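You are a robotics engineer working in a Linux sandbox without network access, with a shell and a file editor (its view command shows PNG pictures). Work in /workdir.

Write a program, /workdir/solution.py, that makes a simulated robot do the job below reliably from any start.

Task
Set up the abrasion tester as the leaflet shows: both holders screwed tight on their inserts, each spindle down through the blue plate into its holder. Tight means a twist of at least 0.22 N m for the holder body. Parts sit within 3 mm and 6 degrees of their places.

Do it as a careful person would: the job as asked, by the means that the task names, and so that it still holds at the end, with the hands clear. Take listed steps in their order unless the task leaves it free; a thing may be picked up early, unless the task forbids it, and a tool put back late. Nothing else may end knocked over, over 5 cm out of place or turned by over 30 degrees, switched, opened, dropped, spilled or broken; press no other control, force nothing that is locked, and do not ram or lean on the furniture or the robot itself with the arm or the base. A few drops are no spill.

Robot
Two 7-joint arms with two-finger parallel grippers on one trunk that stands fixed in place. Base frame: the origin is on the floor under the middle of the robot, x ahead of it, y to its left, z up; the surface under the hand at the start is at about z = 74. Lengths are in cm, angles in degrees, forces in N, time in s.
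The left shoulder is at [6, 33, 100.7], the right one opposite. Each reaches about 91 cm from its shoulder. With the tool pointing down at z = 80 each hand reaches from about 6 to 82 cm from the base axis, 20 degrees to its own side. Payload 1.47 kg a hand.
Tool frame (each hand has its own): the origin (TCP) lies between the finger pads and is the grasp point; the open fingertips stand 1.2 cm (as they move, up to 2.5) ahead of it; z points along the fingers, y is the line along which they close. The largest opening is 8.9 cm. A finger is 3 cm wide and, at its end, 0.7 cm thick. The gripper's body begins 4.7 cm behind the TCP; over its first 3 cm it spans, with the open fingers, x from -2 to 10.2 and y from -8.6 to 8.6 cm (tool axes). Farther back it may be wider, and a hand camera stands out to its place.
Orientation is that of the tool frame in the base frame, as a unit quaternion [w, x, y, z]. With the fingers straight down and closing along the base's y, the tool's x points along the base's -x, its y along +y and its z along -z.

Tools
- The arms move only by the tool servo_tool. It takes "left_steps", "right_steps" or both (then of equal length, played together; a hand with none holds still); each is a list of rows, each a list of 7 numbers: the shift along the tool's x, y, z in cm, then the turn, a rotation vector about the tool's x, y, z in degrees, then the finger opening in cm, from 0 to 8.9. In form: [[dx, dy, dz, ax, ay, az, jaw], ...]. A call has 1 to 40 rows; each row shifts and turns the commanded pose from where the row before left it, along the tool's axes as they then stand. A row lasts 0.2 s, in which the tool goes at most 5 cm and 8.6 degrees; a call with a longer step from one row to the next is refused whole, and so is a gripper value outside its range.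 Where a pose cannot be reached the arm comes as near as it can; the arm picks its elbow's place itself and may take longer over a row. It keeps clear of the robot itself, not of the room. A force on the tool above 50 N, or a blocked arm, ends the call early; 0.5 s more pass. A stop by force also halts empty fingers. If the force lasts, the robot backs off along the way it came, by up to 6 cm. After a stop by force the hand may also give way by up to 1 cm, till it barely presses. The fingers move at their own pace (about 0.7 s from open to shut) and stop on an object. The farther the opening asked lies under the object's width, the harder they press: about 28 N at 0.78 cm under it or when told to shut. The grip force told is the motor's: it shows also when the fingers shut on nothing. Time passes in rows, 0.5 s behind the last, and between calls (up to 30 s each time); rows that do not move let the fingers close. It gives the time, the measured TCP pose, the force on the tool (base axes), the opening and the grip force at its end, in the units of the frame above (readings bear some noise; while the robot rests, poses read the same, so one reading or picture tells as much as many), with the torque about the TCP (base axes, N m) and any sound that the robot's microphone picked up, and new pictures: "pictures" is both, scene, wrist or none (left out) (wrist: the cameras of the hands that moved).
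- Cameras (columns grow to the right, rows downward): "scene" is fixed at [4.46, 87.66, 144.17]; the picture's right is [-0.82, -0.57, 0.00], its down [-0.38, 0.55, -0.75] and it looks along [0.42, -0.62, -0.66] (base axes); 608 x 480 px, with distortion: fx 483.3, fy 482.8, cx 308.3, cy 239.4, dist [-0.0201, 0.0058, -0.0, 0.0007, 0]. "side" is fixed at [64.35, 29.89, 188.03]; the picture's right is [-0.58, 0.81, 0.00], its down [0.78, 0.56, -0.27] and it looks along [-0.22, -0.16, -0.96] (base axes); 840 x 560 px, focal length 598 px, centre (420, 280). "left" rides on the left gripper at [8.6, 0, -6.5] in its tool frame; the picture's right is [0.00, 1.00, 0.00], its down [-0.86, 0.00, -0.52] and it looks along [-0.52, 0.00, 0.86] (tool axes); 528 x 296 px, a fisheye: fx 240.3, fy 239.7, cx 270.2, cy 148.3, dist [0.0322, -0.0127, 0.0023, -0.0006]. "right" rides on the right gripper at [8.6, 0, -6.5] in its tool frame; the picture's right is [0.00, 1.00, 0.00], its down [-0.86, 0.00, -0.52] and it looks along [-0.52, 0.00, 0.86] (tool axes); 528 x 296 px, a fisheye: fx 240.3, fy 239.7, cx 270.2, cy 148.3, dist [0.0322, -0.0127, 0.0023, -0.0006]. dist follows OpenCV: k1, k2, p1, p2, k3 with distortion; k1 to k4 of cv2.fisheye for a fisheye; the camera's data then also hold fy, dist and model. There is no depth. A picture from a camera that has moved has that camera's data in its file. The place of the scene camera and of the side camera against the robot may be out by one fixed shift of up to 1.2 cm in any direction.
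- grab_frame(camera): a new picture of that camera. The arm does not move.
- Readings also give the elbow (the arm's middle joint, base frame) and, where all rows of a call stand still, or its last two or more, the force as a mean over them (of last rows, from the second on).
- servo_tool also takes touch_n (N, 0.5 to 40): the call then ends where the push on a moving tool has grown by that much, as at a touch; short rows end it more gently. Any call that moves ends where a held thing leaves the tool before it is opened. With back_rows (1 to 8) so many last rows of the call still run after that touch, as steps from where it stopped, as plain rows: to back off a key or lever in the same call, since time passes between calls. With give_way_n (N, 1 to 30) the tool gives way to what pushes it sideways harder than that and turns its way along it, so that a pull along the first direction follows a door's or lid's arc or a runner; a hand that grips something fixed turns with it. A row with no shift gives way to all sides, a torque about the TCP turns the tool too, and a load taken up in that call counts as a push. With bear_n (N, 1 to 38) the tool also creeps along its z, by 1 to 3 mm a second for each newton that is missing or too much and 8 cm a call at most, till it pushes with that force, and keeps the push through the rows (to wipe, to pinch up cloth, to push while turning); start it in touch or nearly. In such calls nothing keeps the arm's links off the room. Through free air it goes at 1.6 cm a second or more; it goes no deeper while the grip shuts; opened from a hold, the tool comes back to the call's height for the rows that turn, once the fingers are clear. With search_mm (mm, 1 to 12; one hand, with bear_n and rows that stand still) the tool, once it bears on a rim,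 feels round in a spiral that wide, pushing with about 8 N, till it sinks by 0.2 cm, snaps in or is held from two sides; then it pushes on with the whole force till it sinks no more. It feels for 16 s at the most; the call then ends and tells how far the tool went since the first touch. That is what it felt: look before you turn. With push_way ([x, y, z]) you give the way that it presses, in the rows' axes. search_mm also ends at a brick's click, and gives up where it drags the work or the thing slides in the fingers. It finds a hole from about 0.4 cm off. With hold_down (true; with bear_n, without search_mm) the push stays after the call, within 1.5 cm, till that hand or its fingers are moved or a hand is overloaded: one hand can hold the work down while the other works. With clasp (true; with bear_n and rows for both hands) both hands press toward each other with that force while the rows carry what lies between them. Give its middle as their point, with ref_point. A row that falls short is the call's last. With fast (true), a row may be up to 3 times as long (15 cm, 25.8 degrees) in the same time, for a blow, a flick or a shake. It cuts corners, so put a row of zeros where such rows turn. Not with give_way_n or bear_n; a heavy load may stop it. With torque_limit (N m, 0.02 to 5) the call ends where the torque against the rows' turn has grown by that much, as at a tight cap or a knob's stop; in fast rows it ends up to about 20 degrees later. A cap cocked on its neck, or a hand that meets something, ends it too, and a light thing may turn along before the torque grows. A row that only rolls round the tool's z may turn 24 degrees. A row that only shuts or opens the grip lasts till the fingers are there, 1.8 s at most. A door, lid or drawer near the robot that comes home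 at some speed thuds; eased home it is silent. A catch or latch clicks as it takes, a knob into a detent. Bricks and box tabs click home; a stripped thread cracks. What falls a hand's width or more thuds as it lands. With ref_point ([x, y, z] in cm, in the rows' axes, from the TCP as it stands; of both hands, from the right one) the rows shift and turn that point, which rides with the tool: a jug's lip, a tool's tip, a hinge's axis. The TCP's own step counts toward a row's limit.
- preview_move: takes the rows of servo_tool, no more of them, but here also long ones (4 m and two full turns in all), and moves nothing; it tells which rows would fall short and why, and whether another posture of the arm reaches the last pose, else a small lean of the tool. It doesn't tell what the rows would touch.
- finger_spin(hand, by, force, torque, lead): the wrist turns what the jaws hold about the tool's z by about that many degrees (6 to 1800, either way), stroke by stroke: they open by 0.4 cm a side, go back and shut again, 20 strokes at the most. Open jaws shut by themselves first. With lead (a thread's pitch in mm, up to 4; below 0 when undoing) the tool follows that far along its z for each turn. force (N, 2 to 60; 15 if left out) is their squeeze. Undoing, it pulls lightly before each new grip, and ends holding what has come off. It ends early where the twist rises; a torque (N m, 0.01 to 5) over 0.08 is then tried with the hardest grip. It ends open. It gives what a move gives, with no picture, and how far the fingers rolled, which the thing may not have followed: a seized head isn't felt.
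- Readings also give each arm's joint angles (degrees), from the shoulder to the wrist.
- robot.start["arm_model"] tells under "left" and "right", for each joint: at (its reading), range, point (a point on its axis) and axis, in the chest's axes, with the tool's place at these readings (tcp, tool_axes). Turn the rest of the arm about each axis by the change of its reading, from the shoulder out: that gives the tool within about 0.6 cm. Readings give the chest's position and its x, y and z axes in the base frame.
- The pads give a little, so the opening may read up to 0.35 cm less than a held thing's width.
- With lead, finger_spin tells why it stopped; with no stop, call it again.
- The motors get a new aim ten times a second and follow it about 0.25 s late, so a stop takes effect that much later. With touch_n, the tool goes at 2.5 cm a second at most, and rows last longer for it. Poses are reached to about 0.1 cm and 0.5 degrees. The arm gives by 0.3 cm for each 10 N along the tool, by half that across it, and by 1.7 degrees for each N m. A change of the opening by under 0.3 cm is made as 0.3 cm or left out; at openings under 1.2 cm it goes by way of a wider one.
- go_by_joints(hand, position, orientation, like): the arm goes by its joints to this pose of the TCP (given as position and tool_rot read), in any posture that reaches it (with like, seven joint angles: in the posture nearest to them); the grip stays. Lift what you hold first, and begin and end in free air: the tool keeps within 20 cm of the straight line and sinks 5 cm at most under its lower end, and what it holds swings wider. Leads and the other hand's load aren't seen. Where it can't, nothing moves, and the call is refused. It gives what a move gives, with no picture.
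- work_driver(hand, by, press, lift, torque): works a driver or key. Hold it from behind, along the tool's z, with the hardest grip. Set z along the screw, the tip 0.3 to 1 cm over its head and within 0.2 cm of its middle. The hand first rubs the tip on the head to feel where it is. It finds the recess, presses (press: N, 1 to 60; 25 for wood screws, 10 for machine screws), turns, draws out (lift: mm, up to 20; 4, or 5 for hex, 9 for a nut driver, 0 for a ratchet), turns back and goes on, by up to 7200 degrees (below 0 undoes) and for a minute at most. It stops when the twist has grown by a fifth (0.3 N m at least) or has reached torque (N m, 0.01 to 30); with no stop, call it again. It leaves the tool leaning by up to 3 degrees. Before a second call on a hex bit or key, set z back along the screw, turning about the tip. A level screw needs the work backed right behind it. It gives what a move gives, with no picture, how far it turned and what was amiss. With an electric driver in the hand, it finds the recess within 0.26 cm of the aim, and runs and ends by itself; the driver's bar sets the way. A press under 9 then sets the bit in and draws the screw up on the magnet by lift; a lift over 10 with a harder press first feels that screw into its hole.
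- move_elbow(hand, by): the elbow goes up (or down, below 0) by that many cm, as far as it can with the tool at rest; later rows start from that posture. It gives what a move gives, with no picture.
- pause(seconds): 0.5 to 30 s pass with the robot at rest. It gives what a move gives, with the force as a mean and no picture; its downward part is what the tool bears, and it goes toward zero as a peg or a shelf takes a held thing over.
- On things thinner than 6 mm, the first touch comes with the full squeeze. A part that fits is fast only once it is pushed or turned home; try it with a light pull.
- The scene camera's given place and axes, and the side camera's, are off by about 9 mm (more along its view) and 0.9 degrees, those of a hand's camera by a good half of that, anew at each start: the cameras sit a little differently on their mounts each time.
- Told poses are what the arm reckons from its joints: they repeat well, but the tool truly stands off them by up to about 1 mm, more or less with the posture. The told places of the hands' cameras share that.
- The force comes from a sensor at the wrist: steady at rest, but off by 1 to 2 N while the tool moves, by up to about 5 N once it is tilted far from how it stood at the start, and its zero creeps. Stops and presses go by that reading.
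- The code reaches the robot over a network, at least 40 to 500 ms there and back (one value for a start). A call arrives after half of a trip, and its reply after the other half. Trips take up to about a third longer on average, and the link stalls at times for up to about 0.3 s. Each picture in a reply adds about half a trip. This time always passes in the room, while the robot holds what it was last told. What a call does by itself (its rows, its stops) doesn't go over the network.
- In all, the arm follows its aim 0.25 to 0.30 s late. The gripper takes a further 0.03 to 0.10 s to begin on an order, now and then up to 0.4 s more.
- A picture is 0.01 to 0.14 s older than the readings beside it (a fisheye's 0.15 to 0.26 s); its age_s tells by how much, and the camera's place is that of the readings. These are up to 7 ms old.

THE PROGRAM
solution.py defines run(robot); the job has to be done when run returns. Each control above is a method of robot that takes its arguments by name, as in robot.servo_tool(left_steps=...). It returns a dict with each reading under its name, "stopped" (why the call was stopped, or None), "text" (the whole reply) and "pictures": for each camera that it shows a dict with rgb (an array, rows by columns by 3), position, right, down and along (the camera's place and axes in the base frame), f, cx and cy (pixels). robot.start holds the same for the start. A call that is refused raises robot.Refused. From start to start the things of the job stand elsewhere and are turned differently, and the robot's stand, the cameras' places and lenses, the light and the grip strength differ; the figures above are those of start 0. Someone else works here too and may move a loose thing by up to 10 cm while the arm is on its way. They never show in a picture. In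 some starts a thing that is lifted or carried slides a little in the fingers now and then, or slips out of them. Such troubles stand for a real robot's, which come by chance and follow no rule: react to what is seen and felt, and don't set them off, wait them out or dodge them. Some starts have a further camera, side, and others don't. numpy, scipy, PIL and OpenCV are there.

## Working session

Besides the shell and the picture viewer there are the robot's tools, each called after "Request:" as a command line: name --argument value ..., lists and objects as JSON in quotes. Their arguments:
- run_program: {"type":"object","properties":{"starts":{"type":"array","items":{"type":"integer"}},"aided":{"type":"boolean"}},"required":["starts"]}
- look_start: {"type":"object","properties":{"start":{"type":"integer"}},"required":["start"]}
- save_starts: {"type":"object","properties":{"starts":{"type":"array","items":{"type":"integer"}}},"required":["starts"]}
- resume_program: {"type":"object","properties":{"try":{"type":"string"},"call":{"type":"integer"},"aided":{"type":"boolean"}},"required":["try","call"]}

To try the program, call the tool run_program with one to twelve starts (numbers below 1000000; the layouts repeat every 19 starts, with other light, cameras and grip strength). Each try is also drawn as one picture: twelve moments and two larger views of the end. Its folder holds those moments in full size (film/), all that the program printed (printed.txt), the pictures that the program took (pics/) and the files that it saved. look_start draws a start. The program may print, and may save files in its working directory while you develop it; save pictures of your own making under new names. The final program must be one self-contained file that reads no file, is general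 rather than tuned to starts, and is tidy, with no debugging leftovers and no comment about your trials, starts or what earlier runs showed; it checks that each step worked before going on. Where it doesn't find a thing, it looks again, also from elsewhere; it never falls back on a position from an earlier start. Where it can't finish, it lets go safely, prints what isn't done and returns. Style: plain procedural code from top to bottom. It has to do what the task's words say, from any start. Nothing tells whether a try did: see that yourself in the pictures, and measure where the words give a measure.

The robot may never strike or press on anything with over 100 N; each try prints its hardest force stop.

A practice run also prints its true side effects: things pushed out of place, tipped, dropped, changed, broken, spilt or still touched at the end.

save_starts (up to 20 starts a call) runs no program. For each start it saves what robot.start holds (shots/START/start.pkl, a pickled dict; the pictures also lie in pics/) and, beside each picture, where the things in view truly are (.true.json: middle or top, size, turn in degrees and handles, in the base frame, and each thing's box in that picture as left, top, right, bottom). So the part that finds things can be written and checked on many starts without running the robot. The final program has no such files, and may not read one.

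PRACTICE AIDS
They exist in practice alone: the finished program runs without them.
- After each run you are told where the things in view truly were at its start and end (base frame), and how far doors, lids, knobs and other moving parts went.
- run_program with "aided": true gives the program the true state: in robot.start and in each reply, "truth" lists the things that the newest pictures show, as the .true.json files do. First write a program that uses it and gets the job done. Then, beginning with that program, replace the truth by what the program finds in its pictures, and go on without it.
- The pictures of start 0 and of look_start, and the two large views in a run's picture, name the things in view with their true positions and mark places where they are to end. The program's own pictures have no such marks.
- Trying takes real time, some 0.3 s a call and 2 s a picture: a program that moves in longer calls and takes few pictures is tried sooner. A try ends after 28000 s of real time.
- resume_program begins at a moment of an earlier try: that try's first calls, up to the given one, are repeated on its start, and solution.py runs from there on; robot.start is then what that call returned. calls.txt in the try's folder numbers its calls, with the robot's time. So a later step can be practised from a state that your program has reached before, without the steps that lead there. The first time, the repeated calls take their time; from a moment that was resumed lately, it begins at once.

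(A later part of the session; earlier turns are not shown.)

```bash
cd /workdir && cat vision.py
```

```text
# ---------------------------------------------------------------- cameras

def camera_of(view, correction=None):
    """Place and axes of a hand camera, corrected for how it sits on its mount."""
    correction = state["correction"][view["hand"]] if correction is None else correction
    axes = np.array([view["right"], view["down"], view["along"]])
    return view["position"] + correction[:3] @ axes, Rotation.from_rotvec(correction[3:], degrees=True).as_matrix() @ axes


def project(view, points, correction=None):
    place, axes = camera_of(view, correction)
    x, y, z = np.moveaxis((points - place) @ axes.T, -1, 0)
    aside = np.hypot(x, y) + 1e-9
    angle = np.minimum(np.arctan2(aside, z), 1.5)
    scale = angle * np.polyval([*view["dist"][::-1], 1], angle ** 2) / aside
    return np.stack([view["cx"] + view["f"] * scale * x, view["cy"] + view["fy"] * scale * y], -1)


def sample(image, pixels):
    flat = pixels.reshape(-1, 2).astype(np.float32)
    rows = np.pad(flat, ((0, -len(flat) % 512), (0, 0))).reshape(-1, 512, 2)
    values = cv2.remap(image, rows, None, cv2.INTER_LINEAR).reshape(-1, *image.shape[2:])
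    return values[:len(flat)].reshape(pixels.shape[:-1] + image.shape[2:])


def look(hand):
    view = {key: np.array(value) if isinstance(value, list) else value
            for key, value in state["robot"].grab_frame(camera=hand)["pictures"][hand].items()}
    view.update(hand=hand, tool=tool_pose(hand), gap=float(reading(hand, "finger_gap")))
    view["clear"] = clear_pixels(view)
    if hand in state["bench tint"]:
        view["colours"] = colours(view)
    return view


def clear_pixels(view):
    """1 where the picture shows the room, 0 on the fingers and outside the lens's circle."""
    height, width = view["rgb"].shape[:2]
    clear = np.zeros((height, width), np.float32)
    cv2.circle(clear, (round(view["cx"]), round(view["cy"])), round(1.03 * view["f"]), 1, -1)
    position, rotation = view["tool"]
    for side in (1, -1):
        sections = project(view, rotation.apply(finger_points(view["gap"], side)) + position).reshape(-1, 15, 2)
        for pair in zip(sections, sections[1:]):
            cv2.fillConvexPoly(clear, cv2.convexHull(np.vstack(pair).round().astype(np.int32)), 0)
    margin = 7 if state["correction"][view["hand"]].any() else 41
    return cv2.erode(clear, np.ones((margin, margin)))


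def masked(view, bodies, margin):
    """The view without the pixels that these convex bodies cover."""
    clear = view["clear"].copy()
    for points in bodies:
        shape = cv2.convexHull(project(view, points.reshape(-1, 3)).round().astype(np.int32))
        cv2.polylines(cv2.fillConvexPoly(clear, shape, 0), [shape], True, 0, margin)
    return dict(view, clear=clear)


def behind(view, thing):
    """The view without the pixels that this standing round part covers."""
    part = PARTS[thing["kind"]]
    rims = np.stack([circle(part["radius"] + 0.15, z)[:, 0] for z in (0, part["height"])], 1) + thing["at"]
    return masked(view, np.hstack([rims, np.roll(rims, 1, 0)]) if thing["kind"] == "ring" else [rims], 5)


def ramp(value, zero, one):
    return np.clip((value - zero) / (one - zero), 0, 1)


def tints(view):
    """Red and blue against green, and brightness, as logarithms."""
    red, green, blue = cv2.split(np.log(cv2.GaussianBlur(view["rgb"].astype(np.float32), (0, 0), 0.7) + 8))
    return np.dstack([red - green, blue - green, green])


def bench_tint(views):
    pixels = np.vstack([tints(view).reshape(-1, 3) for view in views])
    pixels = pixels[(pixels[:, 1] < 0.25) & (pixels[:, 2] > 4.2)]
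    return np.median(pixels[pixels[:, 0] < np.percentile(pixels[:, 0], 20) + 0.1], axis=0)


def colours(view):
    """How much each pixel is of each colour, judged against the bench's teal in the same camera."""
    warm, blue, light = cv2.split(tints(view) - state["bench tint"][view["hand"]])
    teal = ramp(np.hypot(warm, blue), 0.24, 0.08)
    grey = ramp(warm, 0.08, 0.24) * ramp(warm, 0.7, 0.55) * ramp(abs(blue), 0.42, 0.3)
    dark = grey * ramp(light, -0.3, -0.55)
    shiny = (1 - teal) * ramp(light, -0.55, -0.3)
    detail = abs(cv2.GaussianBlur(light, (0, 0), 0.7) - cv2.GaussianBlur(light, (0, 0), 2.5))
    maps = dict(teal=teal, other=1 - teal, grey=grey, dark=dark, shiny=shiny, dull=1 - shiny,
                white=grey * ramp(light, -0.3, 0), cloth=grey * ramp(blue, -0.12, -0.2),
                red=ramp(warm, 0.6, 0.95) * ramp(blue, -0.45, -0.25), brass=ramp(blue, -0.25, -0.5),
                blue=ramp(blue, 0.2, 0.4) * ramp(warm, 0.3, 0.15),
                busy=ramp(cv2.GaussianBlur(detail, (0, 0), 1.5), 0.012, 0.05))
    maps["foam"] = maps["white"] * (1 - maps["cloth"])
    maps["steel"] = (np.prod([1 - maps[name] for name in ("teal", "cloth", "red", "brass", "blue")], axis=0)
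                     * np.maximum(maps["busy"], 1 - maps["white"]))
    maps["plain"], maps["calm"] = 1 - maps["steel"], 1 - maps["busy"]
    return {name: (255 * share).astype(np.uint8) for name, share in maps.items()}


# ---------------------------------------------------------------- finding things by their colours

def patch(colour, height, outer, inner=0.0, x=0.0, y=0.0, half_x=0.0, half_y=0.0):
    """A level area of one colour: all points between two distances from a rectangle."""
    return colour, height, outer, inner, x, y, half_x, half_y


LOOKS = {
    "base": [patch("white", 3.4, 0.1, half_x=15, half_y=8.5), patch("teal", 0, 3.5, 1.5, half_x=15.8, half_y=9.3)]
    + [patch("cloth", 4.8, 4.5, x=x, y=y) for x, y in DISCS] + [patch("red", 9.0, 1.5, x=x, y=y) for x, y in CRANKS],
    "leaflet": [patch("white", 1.5, 0.1, x=1.8, half_x=1.2, half_y=20.5), patch("teal", 0, 0.1, x=-1.5, half_x=1.2, half_y=21)]
    + [patch("white", 1.5, 1, x=1.8, y=y) for y in (-20, 20)] + [patch("teal", 0, 1, x=1, y=y) for y in (-22.3, 22.3)],
    "stand": [patch("dark", 0.6, 0.1, half_x=10.8, half_y=2.4), patch("teal", 0, 1.5, 0.4, half_x=11.2, half_y=2.8)]
    + [patch("busy", 9, 0.8, x=x) for x in SOCKETS],
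    "plate": [patch("blue", 0.4, 0.1, y=0.8, half_x=9.8, half_y=5.4), patch("teal", 0, 0.5, y=7.6, half_x=12)]
    + [patch("brass", 2.2, 1.1, x=x, y=-2.9) for x in (-7.8, 7.8)] + [patch("blue", 0.4, 1.3, x=x, y=5) for x in (-11.3, 11.3)],
    "ring": [patch("other", 1.2, 6.0, 5.3), patch("teal", 0, 4.4), patch("teal", 0, 7.5, 6.8)],
    "weight": [patch("red", 2.7, 2.4, 1.9), patch("red", 2.7, 1.9, 0.8), patch("teal", 0, 4.6, 3.8)],
    "cup": [patch("red", 0.5, 1.5), patch("grey", 1.4, 2.4, 2.1)],
    "body": [patch("brass", 1.2, 2.1, 1.2), patch("brass", 3.0, 1.0), patch("teal", 0, 4, 3.2)],
    "insert": [patch("white", 0.4, 1.8), patch("teal", 0, 3.0, 2.3)],
    "ball": [patch("shiny", 1.2, 0.5), patch("shiny", 1.2, 0.8), patch("teal", 0, 6, 3)]
    + [patch("dull", 1.2, 0.4, x=x, y=y) for x in (-1.15, 1.15) for y in (-1.15, 1.15)],
}


def seen_from_above(views, ground, height, names):
    """Maps of these colours at one height; steep and near views count most."""
    totals, weights = dict.fromkeys(names, 0), 1e-4
    points = ground + [0, 0, height]
    for view in views:
        pixels = project(view, points)
        away = camera_of(view)[0] - points
        distance = np.sqrt(np.einsum("...i,...i", away, away))
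        weight = sample(view["clear"], pixels) * np.maximum(away[..., 2] / distance, 0) ** 5 * (30 / distance) ** 2
        totals = {name: total + weight * sample(view["colours"][name], pixels) for name, total in totals.items()}
        weights = weights + weight
    return {name: (total / weights / 255).astype(np.float32) for name, total in totals.items()}


def match(views, looks, centre, half_size, step, yaws=(0,)):
    """How well each place around the centre has these looks, and at which yaw."""
    margin = max(outer + np.hypot(abs(x) + hx, abs(y) + hy) for _, _, outer, _, x, y, hx, hy in looks)
    border, *halves = [round(half / step) for half in (margin, *np.add(half_size, margin))]
    ground = grid(*[step * np.arange(-n, n + 1) for n in halves], [0]).reshape(2 * halves[0] + 1, -1, 3) + centre
    window = grid(*[step * np.arange(-border, border + 1)] * 2, [0])
    maps = {height: seen_from_above(views, ground, height, {look[0] for look in looks if look[1] == height})
            for height in {look[1] for look in looks}}
    scores = np.ones((len(yaws), *ground.shape[:2]), np.float32)
    for score, yaw in zip(scores, yaws):
        own = about_z(-yaw).apply(window)[:, :2]
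        for colour, height, outer, inner, x, y, half_x, half_y in looks:
            distance = np.linalg.norm(np.maximum(abs(own - [x, y]) - [half_x, half_y], 0), axis=1)
            kernel = ramp(distance - outer, step / 2, -step / 2) * (ramp(distance - inner, -step / 2, step / 2) if inner else 1)
            kernel = (kernel / kernel.sum()).reshape(2 * border + 1, -1)
            score *= np.maximum(cv2.filter2D(maps[height][colour], -1, kernel), 0.01) ** (1 / len(looks))
    inside = (slice(border, -border),) * 2
    return ground[inside].reshape(-1, 3), scores.max(0)[inside].ravel(), np.array(yaws, float)[scores.argmax(0)[inside]].ravel()


def find_on_bench(views, kind, count, known, least=0.7, centre=BENCH_MIDDLE, half_size=BENCH_HALF_SIZE):
    """The best places for that kind of thing that lie clear of the things already known."""
    step, yaws = (0.6, np.arange(0, 360, 3)) if kind in ("base", "leaflet", "stand", "plate") else (0.25, [0])
    places, scores, yaws = match(views, LOOKS[kind], [*centre, BENCH], half_size, step, yaws)
    taken = [b for thing in known for b in blocks_of(thing)[thing["kind"] == "stand":]]
    found = []
    while len(found) < count and scores.max() > least:
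        best = scores.argmax()
        thing = dict(kind=kind, at=places[best].copy(), yaw=yaws[best], score=scores[best])
        scores[np.linalg.norm(places - places[best], axis=1) < 1.6 * PARTS.get(kind, PARTS["ring"])["radius"]] = 0
        if not taken or clearances(places[best][None], np.array(taken)).min() > 0.6:
            found.append(thing)
    for thing, stand in itertools.product(found, [t for t in known if t["kind"] == "stand"]):
        if clearances(thing["at"][None], np.array(blocks_of(stand))).min() <= 0:
            thing["at"][2] += STAND_TOP
    return found


# ---------------------------------------------------------------- measuring things by their edges

# The round parts as stacks of cylinders (radius, bottom, top), the rims of their bores (radius,
# height), and the height below which a part that stands in its place is hidden.
DRUMS = {
    "ring": [(5.98, 0.1, 1.42)],
    "cup": [(2.37, 0.13, 1.4)],
    "insert": [(1.88, 0.05, 0.55), (0.61, 0.55, 1.82)],
    "body": [(1.94, 0.12, 0.7), (2.14, 0.7, 1.91), (1.09, 1.91, 3.3)],
    "ball": [(0.95, 0.0, 1.9)],
    "spindle": [(0.38, 0.05, 5.28), (0.98, 5.28, 6.2), (0.38, 6.2, 9.55)],
    "weight": [(2.49, 0.12, 2.72)],
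}
BORES = {"ring": [(5.28, 1.37), (5.28, 0.05)], "cup": [(2.0, 1.31), (1.42, 0)],
         "body": [(0.57, 3.13), (0.65, 0.1)], "weight": [(0.44, 2.62), (0.44, 0.1)]}
HIDDEN_BELOW = dict(ring=1.0, insert=0.5, spindle=5.2)
PLATE_OUTLINE = [(12.8, 6.6), (12.8, 3.6), (10, -5), (1.8, -6.6), (-1.8, -6.6), (-10, -5), (-12.8, 3.6), (-12.8, 6.6)]


def circle(radius, height, x=0.0, y=0.0, middle=0.0, span=360.0):
    """Points along an arc, each with a second point a little farther on."""
    count = int(np.clip(radius * 20, 12, 72) * span / 360) + 1
    angles = np.radians(middle + span * ((np.arange(count) + 0.5) / count - 0.5))[:, None] + [0, 0.01]
    return np.stack([x + radius * np.cos(angles), y + radius * np.sin(angles), np.full_like(angles, height)], -1)


def line(start, end, count):
    steps = (np.arange(count)[:, None, None] + [[0.5], [0.51]]) / count
    return np.array(start) + steps * np.subtract(end, start)


def outline(corners, height):
    return np.vstack([line([*a, height], [*b, height], int(np.linalg.norm(np.subtract(a, b))) + 2)
                      for a, b in zip(corners, corners[1:] + corners[:1])])


def drum(eye, radius, bottom, top, x=0.0, y=0.0):
    """The outline of an upright cylinder: the far half of its top and the near half of its bottom."""
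    toward = np.degrees(np.arctan2(eye[1] - y, eye[0] - x))
    return np.vstack([circle(radius, top, x, y, toward + 180, 170), circle(radius, bottom, x, y, toward, 170)])


def slot(x, y, way):
    along, across = about_z(way).apply([[1.12, 0, 0], [0, 0.615, 0]])
    middle = np.array([x, y, 0.44])
    return np.vstack([line(middle - along + side * across, middle + along + side * across, 5) for side in (1, -1)]
                     + [circle(0.615, 0.44, *(middle + side * along)[:2], way + 90 - 90 * side, 180) for side in (1, -1)])


def hull(kind):
    """Points on the outside of a part, in its own frame."""
    if kind == "plate":
        return np.vstack([outline(PLATE_OUTLINE, 0)[:, 0], grid(np.linspace(-9, 9, 9), np.linspace(-4, 4, 5), [0])])
    return np.vstack([circle(radius, height)[::2, 0] for radius, bottom, top in DRUMS[kind] for height in (bottom, top)])


def round_edges(kind, eye):
    """The rims and flanks of a round part that the part itself does not hide."""
    toward, away = np.degrees(np.arctan2(eye[1], eye[0])), np.hypot(*eye[:2]) + 1e-6
    pieces = [circle(radius, height) for radius, height in BORES.get(kind, []) if (eye[2] > height) == (height > 0.5)]
    for radius, bottom, top in DRUMS[kind]:
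        half = np.degrees(np.arccos(min(radius / away, 1)))
        for height, faced in ((top, eye[2] > top), (bottom, eye[2] < bottom)):
            joined = any(wider > radius and low - 0.01 < height < high + 0.01 for wider, low, high in DRUMS[kind])
            if not joined and (faced or half > 40):
                pieces.append(circle(radius, height, middle=toward, span=360 if faced else 2 * half - 10))
        length = (top - bottom) * away / np.linalg.norm(eye)
        for side in (-half, half) if length > 0.35 else ():
            x, y, _ = about_z(toward + side).apply([radius, 0, 0])
            pieces.append(line([x, y, bottom], [x, y, top], int(3 * length) + 1))
    edges = np.vstack(pieces)
    rays = edges[:, :1] + np.linspace(0.01, 0.4, 60)[:, None] * (eye - edges[:, :1])
    hidden = [((np.hypot(rays[..., 0], rays[..., 1]) < radius - 0.04) & (rays[..., 2] > bottom) & (rays[..., 2] < top)).any(1)
              for radius, bottom, top in DRUMS[kind]]
    return edges[~np.any(hidden, axis=0)]


def edges_of(kind, eye):
    """The edges that a thing shows to an eye, both in the thing's own frame."""
    if kind == "base":
        sides = [line([-14, y, 3.17], [14, y, 3.17], 24) for y in (-9.3, 9.3) if eye[1] / y < 0.8]
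        ends = [line([x, -8, 3.17], [x, 8, 3.17], 14) for x in (-15.8, 15.8) if eye[0] / x < 0.9]
        return np.vstack(sides + ends + [circle(4.95, 4.8, x, y) for x, y in DISCS]
                         + [drum(eye, 1.27, 7.3, 8.4, x, y) for x, y in BALL_CUPS]
                         + [drum(eye, 1.47, 8.3, 9.15, x, y) for x, y in CRANKS]
< truncated lines 267-272 >
...utline([(11.2, 2.8), (11.2, -2.8), (-11.2, -2.8), (-11.2, 2.8)], STAND_TOP)
    if kind == "ball":
        # What stands out on the polished ball is the mirrored horizon.
        middle = np.array([0, 0, 0.95])
        normals = circle(2, 0) / 2 + (eye - middle) / np.linalg.norm(eye - middle)
        return middle + 0.95 * normals / np.linalg.norm(normals, axis=-1, keepdims=True)
    return round_edges(kind, eye)


def edges_in(view, thing):
    edges = edges_of(thing["kind"], orientation(thing).inv().apply(camera_of(view)[0] - thing["at"]))
    return edges[edges[:, 0, 2] > HIDDEN_BELOW.get(thing["kind"], -1)] if slant(thing) < 1 else edges


def pixels_and_normals(view, edges, correction=None):
    pixels = project(view, edges, correction)
    along = pixels[..., 1, :] - pixels[..., 0, :]
    along /= np.linalg.norm(along, axis=-1, keepdims=True) + 1e-9
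    return pixels[..., 0, :], along[..., ::-1] * [-1, 1]


def nearest_edges(view, edges, reach, correction):
    """For each point of the model, the strongest step in colour across it within reach (pixels)."""
    pixels, normals = pixels_and_normals(view, edges, correction)
    across = np.arange(-reach - 2, reach + 2.01, 0.25)
    lanes = pixels[:, None] + across[:, None] * normals[:, None]
    profile = sum(sample(view["rgb"].astype(np.float32), lanes + k * normals[:, None, ::-1] * [1, -1]) for k in (-1, 0, 1)) / 3
    steps = 4 * np.linalg.norm(gaussian_filter1d(profile, 2.5, axis=1, order=1), axis=2)
    peaks = steps * (steps >= np.maximum(np.roll(steps, 1, 1), np.roll(steps, -1, 1)))
    best = 8 + np.argmax((peaks * np.exp(-0.5 * (across / reach) ** 2))[:, 8:-8], axis=1)
    before, peak, after = (steps[np.arange(len(best)), best + k] for k in (-1, 0, 1))
    found = (peaks[np.arange(len(best)), best] > 4) & (sample(view["clear"], pixels) > 0.9)
    offsets = across[best] + 0.125 * (before - after) / np.minimum(before - 2 * peak + after, -1e-6)
    return pixels + offsets[:, None] * normals, normals, found


def fit_edges(views, model, start, spread, reaches):
    """Adjusts the values until model(values, view), edges and a camera correction, lies on the pictures' edges.

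    Returns the values and the share of the visible edge points that lie within a pixel of an edge."""
    values = np.array(start, float)
    for reach in reaches:
        targets = [nearest_edges(view, edges, reach, correction) for view in views for edges, correction in [model(values, view)]]

        def misses(trial):
            return np.concatenate([np.sum((project(view, edges[:, 0], correction) - pixels) * normals, axis=1)[found]
                                   for view, (pixels, normals, found) in zip(views, targets)
                                   for edges, correction in [model(trial, view)]] + [0.3 * (trial - start) / spread])

        result = least_squares(misses, values, loss="cauchy", f_scale=max(0.5, reach / 4), max_nfev=12)
        values = result.x
    visible = sum(np.sum(sample(view["clear"], project(view, edges[:, 0], correction)) > 0.9)
                  for view in views for edges, correction in [model(values, view)])
    return values, np.sum(abs(result.fun[:-len(values)]) < 1) / max(visible, 20)


def edge_strength(views, edges, blur=0.9):
    """How clearly the pictures show these edges (0 to 1); each has its own, for any number of trial poses."""
    total, count = 0, 3 * len(views)
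    for view, seen in zip(views, edges):
        smooth = cv2.GaussianBlur(view["rgb"].astype(np.float32), (0, 0), blur)
        pixels, normals = pixels_and_normals(view, seen)
        steps = np.linalg.norm(sample(smooth, pixels + blur * normals) - sample(smooth, pixels - blur * normals), axis=-1)
        clear = sample(view["clear"], pixels)
        total, count = total + np.sum(clear * steps / (steps + 25), -1), count + clear.sum(-1)
    return total / count


def middle(kind):
    """The point of a thing's own frame about which its trial poses are turned."""
    return np.array([0, 0, dict(spindle=5.75, plate=0.3).get(kind, PARTS[kind]["height"] / 2 if kind in PARTS else 0)])


def posed(kind, centre, rotation):
    x, y, _ = rotation.apply([1, 0, 0])
    yaw = np.degrees(np.arctan2(y, x))
    return dict(kind=kind, at=centre - rotation.apply(middle(kind)), yaw=yaw, tilt=rotation * about_z(-yaw))


def freedoms(kind, standing=True):
    """Which of x, y, z, tilt x, tilt y and yaw have to be measured."""
    return [0, 1] + [2, 3, 4] * (not standing) + [5] * (kind == "plate")


def measure(views, thing, free, span=0.6):
    """Fits the free values of the thing's pose to the pictures; returns the thing as it is seen, with the share of its edges found."""
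    kind = thing["kind"]
    shapes = {id(view): edges_in(view, thing) - middle(kind) for view in views}

    def pose(values):
        change = np.zeros(6)
        change[free] = values
        return placed_at(thing, middle(kind)) + change[:3], Rotation.from_rotvec(change[3:], degrees=True) * orientation(thing)

    def model(values, view):
        centre, rotation = pose(values)
        return shapes[id(view)] @ rotation.as_matrix().T + centre, None

    steps = np.arange(-round(span / 0.05), round(span / 0.05) + 1) * 0.05
    shifts = grid(*[steps if axis in free and (axis < 2 or len(free) == 1) else [0] for axis in range(3)])
    strength = edge_strength(views, [model(0, view)[0] + shifts[:, None, None] for view in views])
    start = np.r_[shifts[np.argmax(strength - 0.05 * np.linalg.norm(shifts, axis=1))], 0, 0, 0][free]
    spread = np.array([0.3, 0.3, 0.3, 3, 3, 3])[free]
    values, share = fit_edges(views, model, start, spread, (8, 5, 3, 2) if kind == "plate" and span else (3, 2))
    return dict(posed(kind, *pose(values)), share=share)


def calibrate(views, base):
    """Finds the base's exact place together with how each camera sits on its mount."""
    shapes = {id(view): edges_in(view, base) for view in views}

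    def model(values, view):
        edges = shapes[id(view)] @ about_z(values[2]).as_matrix().T + [*values[:2], BENCH]
        return edges, values[3:9] if view["hand"] == "left" else values[9:]

    start = np.r_[base["at"][:2], base["yaw"], state["correction"]["left"], state["correction"]["right"]]
    values, share = fit_edges(views, model, start, 1.0, (16, 12, 8, 5, 4, 3))
    base.update(at=np.r_[values[:2], BENCH], yaw=values[2])
    state["correction"] = dict(left=values[3:9], right=values[9:])
    return share


# ---------------------------------------------------------------- finding a part however it lies

def band(colour, radius, *heights, facing=0):
    """Points of one colour around a part's axis; facing tells if they show only from above (1) or below (-1)."""
    around = np.arange(16) * 2.4
    return colour, np.c_[radius * np.cos(around), radius * np.sin(around), np.linspace(heights[0], heights[-1], 16)], facing


SKINS = {
    "ring": [band("steel", 5.6, 0.4, 1.1), band("steel", -5.6, 0.4, 1.1)],
    "cup": [band("steel", 2.2, 0.7), band("plain", 3.2, 0.7), band("red", 1.0, 0.6, facing=1), band("red", 0.9, 0, facing=-1)],
    "insert": [band("foam", 1.3, 0.55, facing=1), band("foam", 0.3, 1.2, facing=1), band("brass", 1.3, 0, facing=-1)],
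    "body": [band("brass", 1.7, 0.3, 1.7), band("brass", 0.7, 2.2, 3)],
    "ball": [band("steel", 0.5, 0.95), band("busy", 0.5, 0.95), band("shiny", 0.4, 0.95), band("calm", 2.0, 0.95)],
    "plate": [("blue", grid(np.linspace(-9.5, 9.5, 4), (-4.5, -2, 2, 6), [0.3]), 0)],
    "spindle": [band("steel", 0, 6.7, 9.3), band("dark", 0.6, 5.75), band("plain", 1.4, -1, 10.6), band("steel", 0, 0.3, 4.8)],
    "weight": [band("red", 2.0, 0.4, 2.3)],
}
SURROUNDS = ("plain", "calm")


def in_poses(points, centres, turns):
    return points @ turns.transpose(0, 2, 1) + centres[:, None]


def skin_match(views, kind, centres, turns):
    """How well the pictures have the part's colours, for each trial pose (0 to 1)."""
    logarithms, weights = 0, 1e-3
    for colour, points, facing in SKINS[kind]:
        points = in_poses(points - middle(kind), centres, turns)
        total, count = 0, 1e-3
        for view in views:
            toward = camera_of(view)[0] - centres
            shows = ramp(facing * np.sum(turns[:, :, 2] * toward, 1) / np.linalg.norm(toward, axis=1), 0.2, 0.5) if facing else 1
            pixels = project(view, points)
            clear = sample(view["clear"], pixels)
            total = total + shows * np.mean(clear * sample(view["colours"][colour], pixels), 1) / 255
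            count = count + shows * clear.mean(1)
        weight = np.minimum(count, 1) if facing else 1
        logarithms = logarithms + weight * np.log(total / np.maximum(count, 0.01 if facing else len(views) / 2) + 0.05)
        weights = weights + weight
    return np.exp(logarithms / weights)


def edge_match(views, kind, centres, turns, blur):
    """How well the pictures have the part's edges, for each trial pose (0 to 1)."""
    slopes = np.radians(np.arange(-90, 91, 10))
    table = [edges_of(kind, middle(kind) + 25 * np.array([np.cos(slope), 0, np.sin(slope)])) - middle(kind) for slope in slopes]
    table = np.array([edges[np.linspace(0, len(edges) - 1, 56).astype(int)] for edges in table])
    trials = []
    for view in views:
        x, y, z = np.einsum("nji,nj->in", turns, camera_of(view)[0] - centres)
        rows = np.round(np.degrees(np.arctan2(z, np.hypot(x, y))) / 10).astype(int) + 9
        facing = turns if kind == "plate" else turns @ Rotation.from_euler("z", np.arctan2(y, x)[:, None]).as_matrix()
        trials.append(in_poses(table[rows].reshape(len(centres), -1, 3), centres, facing).reshape(len(centres), -1, 2, 3))
    return edge_strength(views, trials, blur)


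def height_map(thing, centre):
    """The height of what lies around the centre, in cells of 0.25 cm; once as it is, once without its margins."""
    cells = np.arange(-30, 30.1, 0.25)
    blocks = obstacles(without=thing)
    inside = distances_in_plan(grid(cells, cells, [0]) + centre, blocks) <= 0
    heights = np.max(np.where(inside, blocks[:, 2], BENCH), axis=1).reshape(len(cells), -1).astype(np.float32)
    return dict(corner=centre[:2] - 30, outer=heights, inner=cv2.erode(heights, np.ones((7, 7))))


def height_under(ground, points, which="outer"):
    return sample(ground[which], ((points[..., :2] - ground["corner"])[..., ::-1] * 4).round())


def first_guesses(views, thing, centre, ground, random):
    """Trial poses near the centre: standing on whatever is there, and lying any way where the colours are right."""
    kind, count = thing["kind"], 30000
    floor = grid(*[np.arange(-13, 13.1, 0.33)] * 2, [0]) + centre
    floor = np.unique(np.vstack([np.c_[floor[:, :2], height_under(ground, floor, which)] for which in ("outer", "inner")]), axis=0)
    standing = floor + middle(kind), Rotation.concatenate([about_z(thing["yaw"])] * len(floor))
    if kind == "ball":
        return standing
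    if kind in ("ring", "plate"):
        rotations = Rotation.from_rotvec(random.normal(0, [12, 12, 15], (count, 3)), degrees=True) * about_z(thing["yaw"])
        centres = centre + random.normal(0, 5, (count, 3))
        points = in_poses(hull(kind)[::2] - middle(kind), centres, rotations.as_matrix())
        centres[:, 2] += np.max(height_under(ground, points) - points[..., 2], axis=1) + random.normal(0, 0.5, count)
    else:
        cloud, weights = np.vstack([floor + [0, 0, up] for up in np.arange(0.9, 7, 0.6)]), 1
        for view in views:
            own = [colour for colour, _, _ in SKINS[kind] if colour not in SURROUNDS] if kind != "spindle" else ["dark"]
            colour = cv2.GaussianBlur(np.max([view["colours"][name] for name in own], axis=0), (0, 0), 2) / 255
            likely = (colour * np.sqrt(cv2.GaussianBlur(view["colours"]["busy"], (0, 0), 6) / 255) - 0.25) * view["clear"]
            weights = weights * (sample(likely, project(view, cloud)) + 0.27) ** (6 / len(views))
        centres = cloud[random.choice(len(cloud), count, p=weights / weights.sum())] + random.uniform(-0.2, 0.2, (count, 3))
        rotations = Rotation.random(count, random)
    return np.vstack([standing[0], centres]), Rotation.concatenate([standing[1], rotations])


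def best_distinct(centres, rotations, values, count):
    order = np.argsort(-values)
    cells = np.c_[centres / 1.5, rotations.as_matrix()[:, :, 2] * 1.5].round()[order]
    return order[np.sort(np.unique(cells, axis=0, return_index=True)[1])][:count]


def likely_poses(views, thing, centre):
    """The few poses near the centre that fit the pictures best, found by trying, keeping and varying."""
    kind, random, ground = thing["kind"], np.random.default_rng(0), height_map(thing, centre)
    inside = np.vstack([points for colour, points, _ in SKINS[kind] if colour not in SURROUNDS]) - middle(kind)
    size = max(np.linalg.norm(inside, axis=1).max(), 1.5)
    twins = [placed_at(other, middle(kind)) for other in things_of(kind) if other is not thing]

    def merits(centres, rotations, blur=None):
        turns = rotations.as_matrix()
        points = in_poses(inside, centres, turns)
        free = np.mean(points[..., 2] > height_under(ground, points, "inner") - 0.2, axis=1)
        for twin in twins:
            free *= np.linalg.norm(centres - twin, axis=1) > 1.5
        edges = edge_match(views, kind, centres, turns, blur) if blur else 1
        return skin_match(views, kind, centres, turns) * edges * free ** 2 * (1 + 0.08 * (turns[:, 2, 2] > 0.9999))

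    centres, rotations = first_guesses(views, thing, centre, ground, random)
    kept = np.argsort(-merits(centres, rotations))[:9000]
    centres, rotations = centres[kept], rotations[kept]
    values = merits(centres, rotations, 2.5)
    for count, spread, blur in ((200, 0.6, 2.5), (120, 0.4, 2.5), (60, 0.3, 2), (40, 0.25, 1.5), (30, 0.15, 1.5),
                                (20, 0.12, 1.2), (12, 0.08, 1), (8, 0.05, 1)):
        kept = np.repeat(best_distinct(centres, rotations, values, count), 2400 // count)
        changes = random.normal(0, spread, (len(kept), 6))
        changes[::2400 // count] = 0
        changes[::3, 3:] = 0
        changes[:, 2:] *= kind != "ball"
        centres, rotations = centres[kept] + changes[:, :3], Rotation.from_rotvec(changes[:, 3:] / size) * rotations[kept]
        values = merits(centres, rotations, blur)
    return [posed(kind, centres[k], rotations[k]) for k in best_distinct(centres, rotations, values, 5)]


def evidence(views, seen):
    """How sure it is that a measured part is really there (0 to 1); less can be asked of a spindle in a dark socket."""
    kind = seen["kind"]
    skin = skin_match(views, kind, placed_at(seen, middle(kind))[None], orientation(seen).as_matrix()[None])[0]
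    edges = edge_strength(views, [edges_in(view, seen) @ orientation(seen).as_matrix().T + seen["at"] for view in views], 1.0)
    return (skin * edges * seen["share"]) ** (1 / 3) * (1.15 if kind == "spindle" and slant(seen) < 5 else 1)
```

```bash
cd /workdir && cat survey.py
```

```text
# ---------------------------------------------------------------- surveying the bench

def camera_over(hand, point, yaw, lean, distance):
    """The TCP's place when the camera looks at the point from that far."""
    picture = state["robot"].start["pictures"][hand]
    w, x, y, z = state["robot"].start[hand + "_tool_rot"]
    into_tool = Rotation.from_quat([x, y, z, w]).inv()
    seen = np.array(picture["position"]) + distance * np.array(picture["along"]) - state["robot"].start[hand + "_position"]
    return point - attitude(yaw, lean).apply(into_tool.apply(seen))


def view_of(hand, point, turn, lean, distance):
    """A picture of that point, from as near to the wanted pose as the arm comes."""
    yaw = bearing(hand, point) + turn
    position = camera_over(hand, point, yaw, lean, distance)
    position[2] = max(position[2], BENCH + 16)
    outward = about_z(bearing(hand, point)).apply([1, 0, 0])
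    while stretch(hand, position, attitude(yaw, lean)) > 61:
        position -= outward
    while stretch(hand, position, attitude(yaw, lean)) < 22:
        position += outward
    position[2] = max(position[2], clear_height(hand, position, attitude(yaw, lean)))
    with suppress(Trouble):
        travel(hand, position, yaw, lean)
    return look(hand)


def sweep(shift=0.0):
    """Pictures of the whole bench from straight above."""
    views = []
    for hand, spots in (("right", [(40, -28), (72, -28), (70, 2), (40, 2)]), ("left", [(40, 28), (72, 28), (70, 60), (40, 60)])):
        take_turn(hand)
        state["jaw"][hand] = 8.9
        for x, y in spots:
            point = np.array([x - shift, y + shift, BENCH])
            views.append(view_of(hand, point, -bearing(hand, point), 31, 40))
        if hand not in state["bench tint"]:
            state["bench tint"][hand] = bench_tint(views[-4:])
    for view in views:
        view["colours"] = colours(view)
    return views


def views_of_base(hand, base):
    take_turn(hand)
    poses = (0, 31, 24), (0, 0, 24), (75, 10, 24), (140, 0, 30), (140, -12, 25), (-75, 10, 24), (-140, 0, 24)
    return [view_of(hand, placed_at(base, [0, 0, 6]), *pose) for pose in poses]


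def take_stock(views):
    """Lists all that stands on the bench; returns the kinds of which something is missing."""
    known, missing = things_of("base"), []
    for kind, count in COUNTS.items():
        found = find_on_bench(views, kind, count, known)
        known += found
        missing += [kind] * (count - len(found))
    state["things"] = known
    return missing


def spindles_in_stand():
    return [dict(kind="spindle", at=placed_at(stand, [x, 0, STAND_TOP]), yaw=0.0) for stand in things_of("stand") for x in SOCKETS]


def survey():
    """Finds the base, calibrates both hand cameras on it, and finds everything else."""
    views = []
    for shift in SWEEP_SHIFTS:
        views += sweep(shift)
        state["things"] = find_on_bench(views, "base", 1, [], 0.45)
        if state["things"]:
            base = state["things"][0]
            for kind in ("leaflet", "stand"):
                state["things"] += find_on_bench(views, kind, 1, state["things"])
            if calibrate(views + views_of_base("left", base) + views_of_base("right", base), base) > 0.6:
                break
    else:
        raise GiveUp("the tester's base was not found")
    for view in views:
        view["clear"] = clear_pixels(view)
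    for shift in SWEEP_SHIFTS[1:]:
        if not take_stock(views):
            break
        views += sweep(shift)
    else:
        take_stock(views)
    state["first views"] = views
    state["first places"] = [thing["at"].copy() for thing in state["things"] if thing["kind"] in PARTS]
    state["things"] += spindles_in_stand()


# ---------------------------------------------------------------- finding a lost part

def search_near(thing, point, goals):
    """Looks at a place from four sides; returns the best sighting of the part there."""
    kind, hand = thing["kind"], HANDS[int(point[1] < 0)]
    take_turn(hand)
    state["jaw"][hand] = 8.9
    point, blocks = np.r_[point[:2], BENCH], obstacles(without=thing)
    top = np.max(blocks[:, 2], where=distances_in_plan(point[None], blocks)[0] < 2, initial=BENCH)
    target = np.r_[point[:2], min(top, BENCH + 8)]
    views = [view_of(hand, target, turn, lean, 28) for turn, lean in ((100, 0), (0, 15), (-80, 0), (-150, 0))]
    standing = [dict(goal, kind=kind) for goal in goals]
    if kind == "plate":
        standing += find_on_bench(views, kind, 1, [], centre=point[:2], half_size=(14, 14))
    if kind == "spindle":
        twins = [other["at"] for other in things_of(kind) if other is not thing]
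        standing += [guess for guess in spindles_in_stand() if all(np.linalg.norm(guess["at"] - twin) > 2 for twin in twins)]
    sightings = [measure(views, guess, freedoms(kind), 0.5) for guess in standing]
    sightings += [measure(views, guess, freedoms(kind, standing=kind == "ball"), 0) for guess in likely_poses(views, thing, point)]
    return surest([dict(seen, evidence=evidence(views, seen)) for seen in sightings])


def surest(sightings):
    return max(sightings, key=lambda seen: seen["evidence"])


def corners_of(block):
    x, y, top, yaw, half_x, half_y, radius = block
    rim = np.vstack([circle(radius, 0, *corner)[:, 0] for corner in itertools.product((-half_x, half_x), (-half_y, half_y))])
    return np.vstack([about_z(yaw).apply(rim) + [x, y, z] for z in (BENCH, top)])


def stray_places(views, thing):
    """Places where the bench was bare at first and something unknown lies now."""
    bodies = [corners_of(block) for block in obstacles(without=thing)[:-len(HANDS)]]
    area = [*BENCH_MIDDLE, BENCH], BENCH_HALF_SIZE, 0.4
    places, scores, _ = match([masked(view, bodies, 1) for view in views], [patch("other", 1.0, 0.8), patch("teal", 0, 6, 3)], *area)
    scores = scores ** 2 * np.maximum(match(state["first views"], [patch("teal", 1.0, 0.8)], *area)[1], 0.4)
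    found = []
    while len(found) < 4 and scores.max() > 0.2:
        found.append(places[scores.argmax()])
        scores[np.linalg.norm(places - found[-1], axis=1) < 9] = 0
    return found


def places_to_search(thing, sightings):
    """Where the part was last, the best sighting so far, whatever is new on the bench, and the base."""
    yield thing["at"]
    if sightings[0]["evidence"] > 0.55:
        yield sightings[0]["at"]
    for shift in SWEEP_SHIFTS:
        yield from stray_places(sweep(shift), thing)
        yield from placed_at(things_of("base")[0], [[8, shift, 0], [-8, shift, 0]])


def at_rest(thing, seen, goals):
    """Tidies a sighting: rings and weights stand on either end, and what all but stands does so on what is under it."""
    kind, centre = seen["kind"], placed_at(seen, middle(seen["kind"]))
    if kind in ("ring", "weight") and slant(seen) > 90:
        seen = posed(kind, centre, orientation(seen) * attitude(0))
    if slant(seen) < 5:
        seen, blocks = posed(kind, centre, about_z(seen["yaw"])), obstacles(without=thing)
        levels = np.r_[BENCH, blocks[distances_in_plan(centre[None], blocks)[0] < PARTS[kind]["radius"], 2],
                       [goal["at"][2] for goal in goals if np.linalg.norm((goal["at"] - centre)[:2]) < 1]]
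        level = levels[np.argmin(abs(levels - seen["at"][2]))]
        if abs(level - seen["at"][2]) < 0.35:
            seen["at"][2] = level
    return {key: seen[key] for key in ("at", "yaw", "tilt")}


def find_again(thing, goals):
    """Looks for a part until it is seen for sure; the longer that takes, the less sureness is asked."""
    sightings = []
    for point in places_to_search(thing, sightings):
        sightings.append(search_near(thing, point, goals))
        if surest(sightings)["evidence"] > max(0.7 - 0.02 * len(sightings), 0.58):
            thing.update(at_rest(thing, surest(sightings), goals))
            return
    raise GiveUp(f"one {thing['kind']} is nowhere to be seen")
```

```bash
cd /workdir && cat work.py
```

```text
# ---------------------------------------------------------------- picking and placing

def over(thing, position, rotation, clear):
    """The place straight over this one at which the fingertips are that far above the thing."""
    tips = rotation.apply(finger_points(RESCUES[thing["kind"]][0], 1))[:, 2].min()
    return np.r_[position[:2], max(block[2] for block in blocks_of(thing)) - tips + clear]


def see_closely(hand, thing):
    """Measures the thing where the hand's camera sees it; tells whether it is there."""
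    views = [look(hand)]
    seen = measure(views, thing, freedoms(thing["kind"]), span=0.9)
    is_there = evidence(views, seen) > 0.5
    if is_there:
        thing.update({key: seen[key] for key in ("at", "yaw", "tilt")})
    return is_there


def pick(thing, grip):
    hand, lean, yaw, kind = grip["hand"], grip["take_lean"], grip["take_yaw"], thing["kind"]
    take_turn(hand)
    state["jaw"][hand] = 8.0
    travel(hand, over(thing, take_position(thing, grip, yaw), attitude(yaw, lean), 2.0), yaw, lean)
    yaw_before = thing["yaw"]
    if not see_closely(hand, thing):
        raise Trouble(f"the {kind} is not where it was")
    yaw += wrap(thing["yaw"] - yaw_before)
    position = take_position(thing, grip, yaw)
    state["jaw"][hand] = grip["width"] + PARTS[kind]["spare"]
    move(hand, over(thing, position, attitude(yaw, lean), 1.0), yaw, lean, pace=0.4)
    if move(hand, position, yaw, lean, pace=0.5, touch=5):
        if reading(hand, "position")[2] > position[2] + 0.4:
            raise Trouble(f"the fingers met something on the way to the {kind}")
        position[2] = reading(hand, "position")[2] + 0.1
    settle(hand, position, yaw, lean)
    set_jaw(hand, grip["width"] - GRIP_GIVE)
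    if not holds(hand, grip["width"]):
        raise Trouble(f"the grip on the {kind} missed")
    off = tool_pose(hand)[1].inv().apply(position - reading(hand, "position"))
    thing["grip"] = dict(grip, take_yaw=yaw, in_tool=grip["in_tool"] + [off[0], 0, 0])
    state["held"][hand] = thing
    rise(hand, 4.5 if kind == "spindle" else 2.5, pace=0.7)


def hops_around(yaw, was_lying):
    """Shifts at which to feel for the place; a part that was taken lying is least sure along the yaw."""
    if was_lying:
        return [about_z(yaw).apply([0.14 * k * way, 0, 0]) for k in range(1, 7) for way in (1, -1)]
    return [about_z(360 * k / count).apply([radius, 0, 0]) for radius, count in ((0.13, 6), (0.26, 8)) for k in range(count)]


def lower_into_place(hand, position, yaw, lean, beyond, slack, hops):
    """Lowers a held part to its place, hopping around it while the part lands too high."""
    for hop in [None] + hops:
        spot = position if hop is None else position + hop
        if hop is not None:
            rise(hand, 0.4)
            move(hand, [*spot[:2], reading(hand, "position")[2]], yaw, lean)
        move(hand, spot - [0, 0, beyond], yaw, lean, pace=0.25, touch=3.5)
        if reading(hand, "position")[2] < position[2] + slack:
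            return True
    return False


def aim(thing, goal):
    """Measures the goal and the held part in one picture; returns how far the part has slid down."""
    grip = thing["grip"]
    view = look(grip["hand"])
    position, rotation = view["tool"]
    held = dict(kind=thing["kind"], at=position + rotation.apply(grip["in_tool"]), yaw=goal["yaw"])
    if thing["kind"] != "plate":
        seen = measure([behind(view, held)], goal["guide"], [0, 1], span=0.5)
        if seen["share"] > 0.5 + 0.4 * np.linalg.norm(seen["at"] - goal["guide"]["at"]):
            goal["at"][:2] = placed_at(seen, [*goal["place"], 0])[:2]
    if goal["ledge"] > BENCH:
        return 0.0
    return max(held["at"][2] - measure([view], held, [2], span=1.0)["at"][2], 0)


def place(thing, goal):
    grip, kind = thing["grip"], thing["kind"]
    hand, yaw, lean = grip["hand"], grip["leave_yaw"], grip["lean"]
    from_foot = -attitude(yaw, lean).apply(grip["in_tool"])
    travel(hand, np.r_[goal["at"][:2], goal["entry"] + 3.5] + from_foot, yaw, lean, pace=1.5 if kind == "ball" else 3.0)
    slide = aim(thing, goal)
    settle(hand, np.r_[goal["at"][:2], goal["entry"] + slide + 1.2] + from_foot, yaw, lean, pace=1.0)
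    on_ledge, was_lying = release_point(kind, goal)[2] > goal["at"][2], slant(thing) > 1
    position = release_point(kind, goal) + from_foot + [0, 0, slide]
    slack = 2.0 if was_lying else 0.9 if kind == "ring" else 0.4
    if not lower_into_place(hand, position, yaw, lean, 0 if on_ledge else slide + 0.6, slack, hops_around(yaw, was_lying)):
        raise Trouble(f"the {kind} does not go into its place")
    let_go(hand)
    thing.update(at=goal["at"].copy(), yaw=goal["yaw"])
    move(hand, over(thing, *tool_pose(hand), 1.5), yaw, lean, pace=1.0)
    state["jaw"][hand] = 8.0
    rise(hand, 1.5, pace=0.5)


def set_aside(way):
    """Sets the held part down on a free spot of the bench."""
    hand, position, yaw, lean = way["hand"], way["leave_position"], way["leave_yaw"], way["leave_lean"]
    travel(hand, position + [0, 0, 2.5], yaw, lean, pace=3.0)
    move(hand, position - [0, 0, 1.0], yaw, lean, pace=0.25, touch=3)
    let_go(hand)
    rise(hand, 7, pace=1.0)


def let_go(hand):
    width = state["held"][hand]["grip"]["width"]
    lose_hold(hand)
    set_jaw(hand, width + 1.2)


def in_place(thing, goal):
    off = thing["at"] - goal["at"]
    is_aligned = thing["kind"] != "plate" or abs(wrap(thing["yaw"] - goal["yaw"])) < 3
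    return slant(thing) < 1 and abs(off[2]) < 0.1 and np.hypot(*off[:2]) < TOLERANCES.get(thing["kind"], 0.3) and is_aligned


# ---------------------------------------------------------------- screwing

def push(hand, centre, force, zero, lag):
    """Presses the holder down with this force, as far as the arm's give allows, and with none sideways.

    What the arm then lags behind its commanded place is kept up to date in lag."""
    for _ in range(20):
        felt = reading(hand, "wrist_force") - zero
        position, rotation = tool_pose(hand)
        down = np.clip(0.045 * (force - felt[2]), -0.5, min(0.5, LONGEST_LAG - np.linalg.norm(lag)))
        if abs(down) < 0.055 and np.hypot(*felt[:2]) < 1 + 0.02 * force:
            break
        shift = np.r_[0.4 * (centre - position)[:2] + 0.025 * felt[:2], -down]
        if lag[2] < -0.5:
            shift[:2] -= lag[:2] / lag[2] * down
        tilt = np.degrees(np.cross(rotation.apply([0, 0, 1]), [0, 0, -1]))
        lag += shift
        if nudge(hand, shift, 0.5 * tilt):
            raise Trouble("the push on the holder was stopped")


def turn_body(hand, degrees, count, descent=0.0):
    if nudge(hand, [0, 0, -descent], spin=degrees, count=count):
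        raise Trouble("the holder body jams")


def grip_neck(hand, neck, turn):
    """Takes the body by its neck, fingertips on its shoulder; returns the force read without load."""
    yaw = bearing(hand, neck) + turn
    move(hand, neck + [0, 0, 0.5], yaw, 0)
    zero = reading(hand, "wrist_force")
    settle(hand, neck, yaw, 0)
    set_jaw(hand, PARTS["body"]["width"] - GRIP_GIVE)
    if not holds(hand, PARTS["body"]["width"]):
        raise Trouble("the holder body is not between the fingers")
    return zero


def release_neck(hand):
    set_jaw(hand, 3.6)
    nudge(hand, [0, 0, 0.5])


def run_down(hand, neck, seated, strokes):
    """Turns the body down its thread; the push keeps the cup from turning along."""
    for _ in range(strokes):
        lag = np.zeros(3)
        push(hand, neck, 13, grip_neck(hand, neck, 135), lag)
        turn_body(hand, 270, 18, descent=0.075)
        nudge(hand, -lag)
        release_neck(hand)
        neck[2] = max(neck[2] - 0.075, seated)


def tighten(hand, neck):
    """Turns the body under a hard push; tells whether it then stands the full twist, all the way down."""
    zero, lag = grip_neck(hand, neck, 50), np.zeros(3)
    twist_zero = reading(hand, "torque")[2]
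    for _ in range(2):
        push(hand, neck, HARD_PUSH, zero, lag)
        turn_body(hand, 30, 10)
    push(hand, neck, HARD_PUSH, zero, lag)
    is_down = reading(hand, "position")[2] < neck[2] + 0.25
    turn_body(hand, -0.6, 1)
    twist = reading(hand, "torque")[2] - twist_zero
    stopped = nudge(hand, [0, 0, 0], spin=30, count=20, torque_limit=float(TIGHT - twist))
    if not stopped:
        push(hand, neck, 2, zero, lag)
    release_neck(hand)
    return is_down and "torque" in (stopped or "")


def look_at_holder(hand, body, neck):
    """Returns the middle of the disc under the holder and the body as it is seen."""
    state["jaw"][hand] = 8.0
    travel(hand, neck + [0, 0, 5], bearing(hand, neck) + 45, 0)
    view, base = look(hand), things_of("base")[0]
    seen = measure([behind(view, body)], base, [0, 1], span=0.3)
    discs = [placed_at(seen if seen["share"] > 0.55 else base, [x, y, 0]) for x, y in DISCS]
    return min(discs, key=lambda disc: np.linalg.norm(disc - neck))[:2], measure([view], body, [0, 1], span=0.9)


def screw_tight(hand, body):
    """Screws the body onto its cup and leaves the holder in the middle of its disc."""
    take_turn(hand)
    neck = body["at"] + [0, 0, SHOULDER + fingertip(PARTS["body"]["width"])]
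    seated = neck[2] - THREAD_TRAVEL
    neck[:2] = look_at_holder(hand, body, neck)[0]
    state["jaw"][hand] = 4.5
    for strokes in (5, 0, 2, 4):
        run_down(hand, neck, seated, strokes)
        if tighten(hand, neck):
            break
    else:
        raise Trouble("the holder body does not get tight")
    tight = dict(body, at=np.r_[neck[:2], body["at"][2] - THREAD_TRAVEL])
    for _ in range(3):
        for turn in (-45, 45):
            grip_neck(hand, neck, turn)
            release_neck(hand)
        neck[:2], seen = look_at_holder(hand, tight, neck)
        if seen["share"] > 0.55 and np.linalg.norm(seen["at"][:2] - neck[:2]) < 0.18:
            body.update(tight)
            return
        state["jaw"][hand] = 4.5
    raise Trouble("the holder does not stay in the middle of its disc")


def finish_holder(body):
    reaches = {hand: stretch(hand, body["at"] + [0, 0, 12], attitude(0)) for hand in HANDS}
    hands = sorted(HANDS, key=lambda hand: abs(reaches[hand] - 44))
    for hand in hands * 2 if max(reaches.values()) < 58 else hands[:1] * 4:
        try:
            return screw_tight(hand, body)
        except Trouble as trouble:
            reason = trouble
            back_off(hand)
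    raise GiveUp(reason)


# ---------------------------------------------------------------- the job

def next_move(kind, goals, first):
    """Pairs loose parts with open places; returns a part, its goal (None for a spot on the bench) and its grip."""
    loose = [thing for thing in things_of(kind) if not thing.get("set")]
    if len(loose) < len(goals):
        raise GiveUp(f"one {kind} was not found")
    grips = {(i, j): upright_grip(thing, goal) if slant(thing) < 1 else dict(cost=np.inf)
             for i, thing in enumerate(loose) for j, goal in enumerate(goals)}
    pairings = [list(enumerate(order)) for order in itertools.permutations(range(len(goals)))]
    pairing = min(pairings, key=lambda pairs: sum(min(grips[pair]["cost"], 100) for pair in pairs))
    i, j = min(pairing, key=lambda pair: (loose[pair[0]] is not first, grips[pair]["cost"]))
    thing, choices = loose[i], [(grips[i, j]["cost"], goals[j], grips[i, j])]
    if grips[i, j]["cost"] > AWKWARD:
        ways = all_grips(thing)
        for goal in goals if kind == "spindle" else ():
            grip = lying_spindle_grip(thing, goal, ways)
            choices.append((grip["cost"], goal, grip))
        grip = aside_grip(thing, ways)
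        choices.append((grip["cost"] + AWKWARD / 2, None, grip))
    cost, goal, grip = min(choices, key=lambda choice: choice[0])
    if np.isinf(cost):
        raise GiveUp(f"one {kind} lies where it cannot be taken")
    return thing, goal, grip


def back_off(hand):
    """Lets go of anything fixed and lifts the empty hand, as far as it will go."""
    try:
        if reading(hand, "grasp_force") > 5:
            set_jaw(hand, max(state["jaw"][hand], reading(hand, "finger_gap") + 1.2))
        rise(hand, 5)
    except Trouble:
        play(hand, still(2))


def free_hand(hand):
    """After a trouble: a part that is still held goes onto the bench, and the hand gets clear."""
    for _ in range(3):
        thing = state["held"][hand]
        if not thing:
            return back_off(hand)
        way = aside_grip(thing, [dict(thing["grip"], cost=0)])
        if np.isinf(way["cost"]):
            break
        try:
            set_aside(way)
        except Trouble:
            note_miss(hand)
    if state["held"][hand]:
        raise GiveUp(f"one {thing['kind']} could not be set down")


def note_miss(hand):
    state["misses"].append((hand, reading(hand, "position"), *yaw_and_lean(hand)))


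def serve(thing, goal, grip):
    """One attempt to bring a part to its goal; tells whether it was then seen to sit there."""
    hand = grip["hand"]
    try:
        pick(thing, grip)
        if goal:
            place(thing, goal)
            return see_closely(hand, thing) and in_place(thing, goal)
        set_aside(grip)
    except Trouble:
        note_miss(hand)
        free_hand(hand)
    return False


def do_step(kind, guide_kind, places, foot, entry, ledge):
    goals = [dict(at=np.r_[placed_at(guide, [*spot, 0])[:2], BENCH + foot], yaw=guide["yaw"], entry=BENCH + entry,
                  ledge=BENCH + ledge, guide=guide, place=spot) for guide in things_of(guide_kind) for spot in places]
    thing = None
    for _ in range(len(goals) + 10):
        thing, goal, grip = next_move(kind, goals, thing)
        if not serve(thing, goal, grip):
            find_again(thing, goals)
        still_open = [goal for goal in goals if not in_place(thing, goal)]
        if len(still_open) < len(goals):
            if kind == "body":
                finish_holder(thing)
            thing["set"], goals = True, still_open
        if not goals:
            return
    raise GiveUp(f"one {kind} could not be set in its place")


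def clear_hands():
    """Sets down whatever is still held and takes both hands away."""
    for hand in HANDS:
        try:
            if state["held"][hand]:
                move(hand, np.r_[reading(hand, "position")[:2], BENCH], pace=0.5, touch=4)
                let_go(hand)
            if reading(hand, "position")[2] < BENCH + 20:
                back_off(hand)
            park(hand)
        except Trouble as trouble:
            print(f"The hands are not clear: {trouble}.")


def run(robot):
    cv2.setNumThreads(1)
    state.update(robot=robot, reply=robot.start, things=[], misses=[], held=dict.fromkeys(HANDS),
                 jaw=dict.fromkeys(HANDS, 8.9), correction={hand: np.zeros(6) for hand in HANDS})
    state["bench tint"] = {}
    steps = list(STEPS)
    try:
        survey()
        while steps:
            do_step(*steps[0])
            steps.pop(0)
    except (GiveUp, Trouble) as reason:
        print(f"Stopped because {reason}. Not done: the steps for {', '.join(step[0] for step in steps)}.")
    clear_hands()
```

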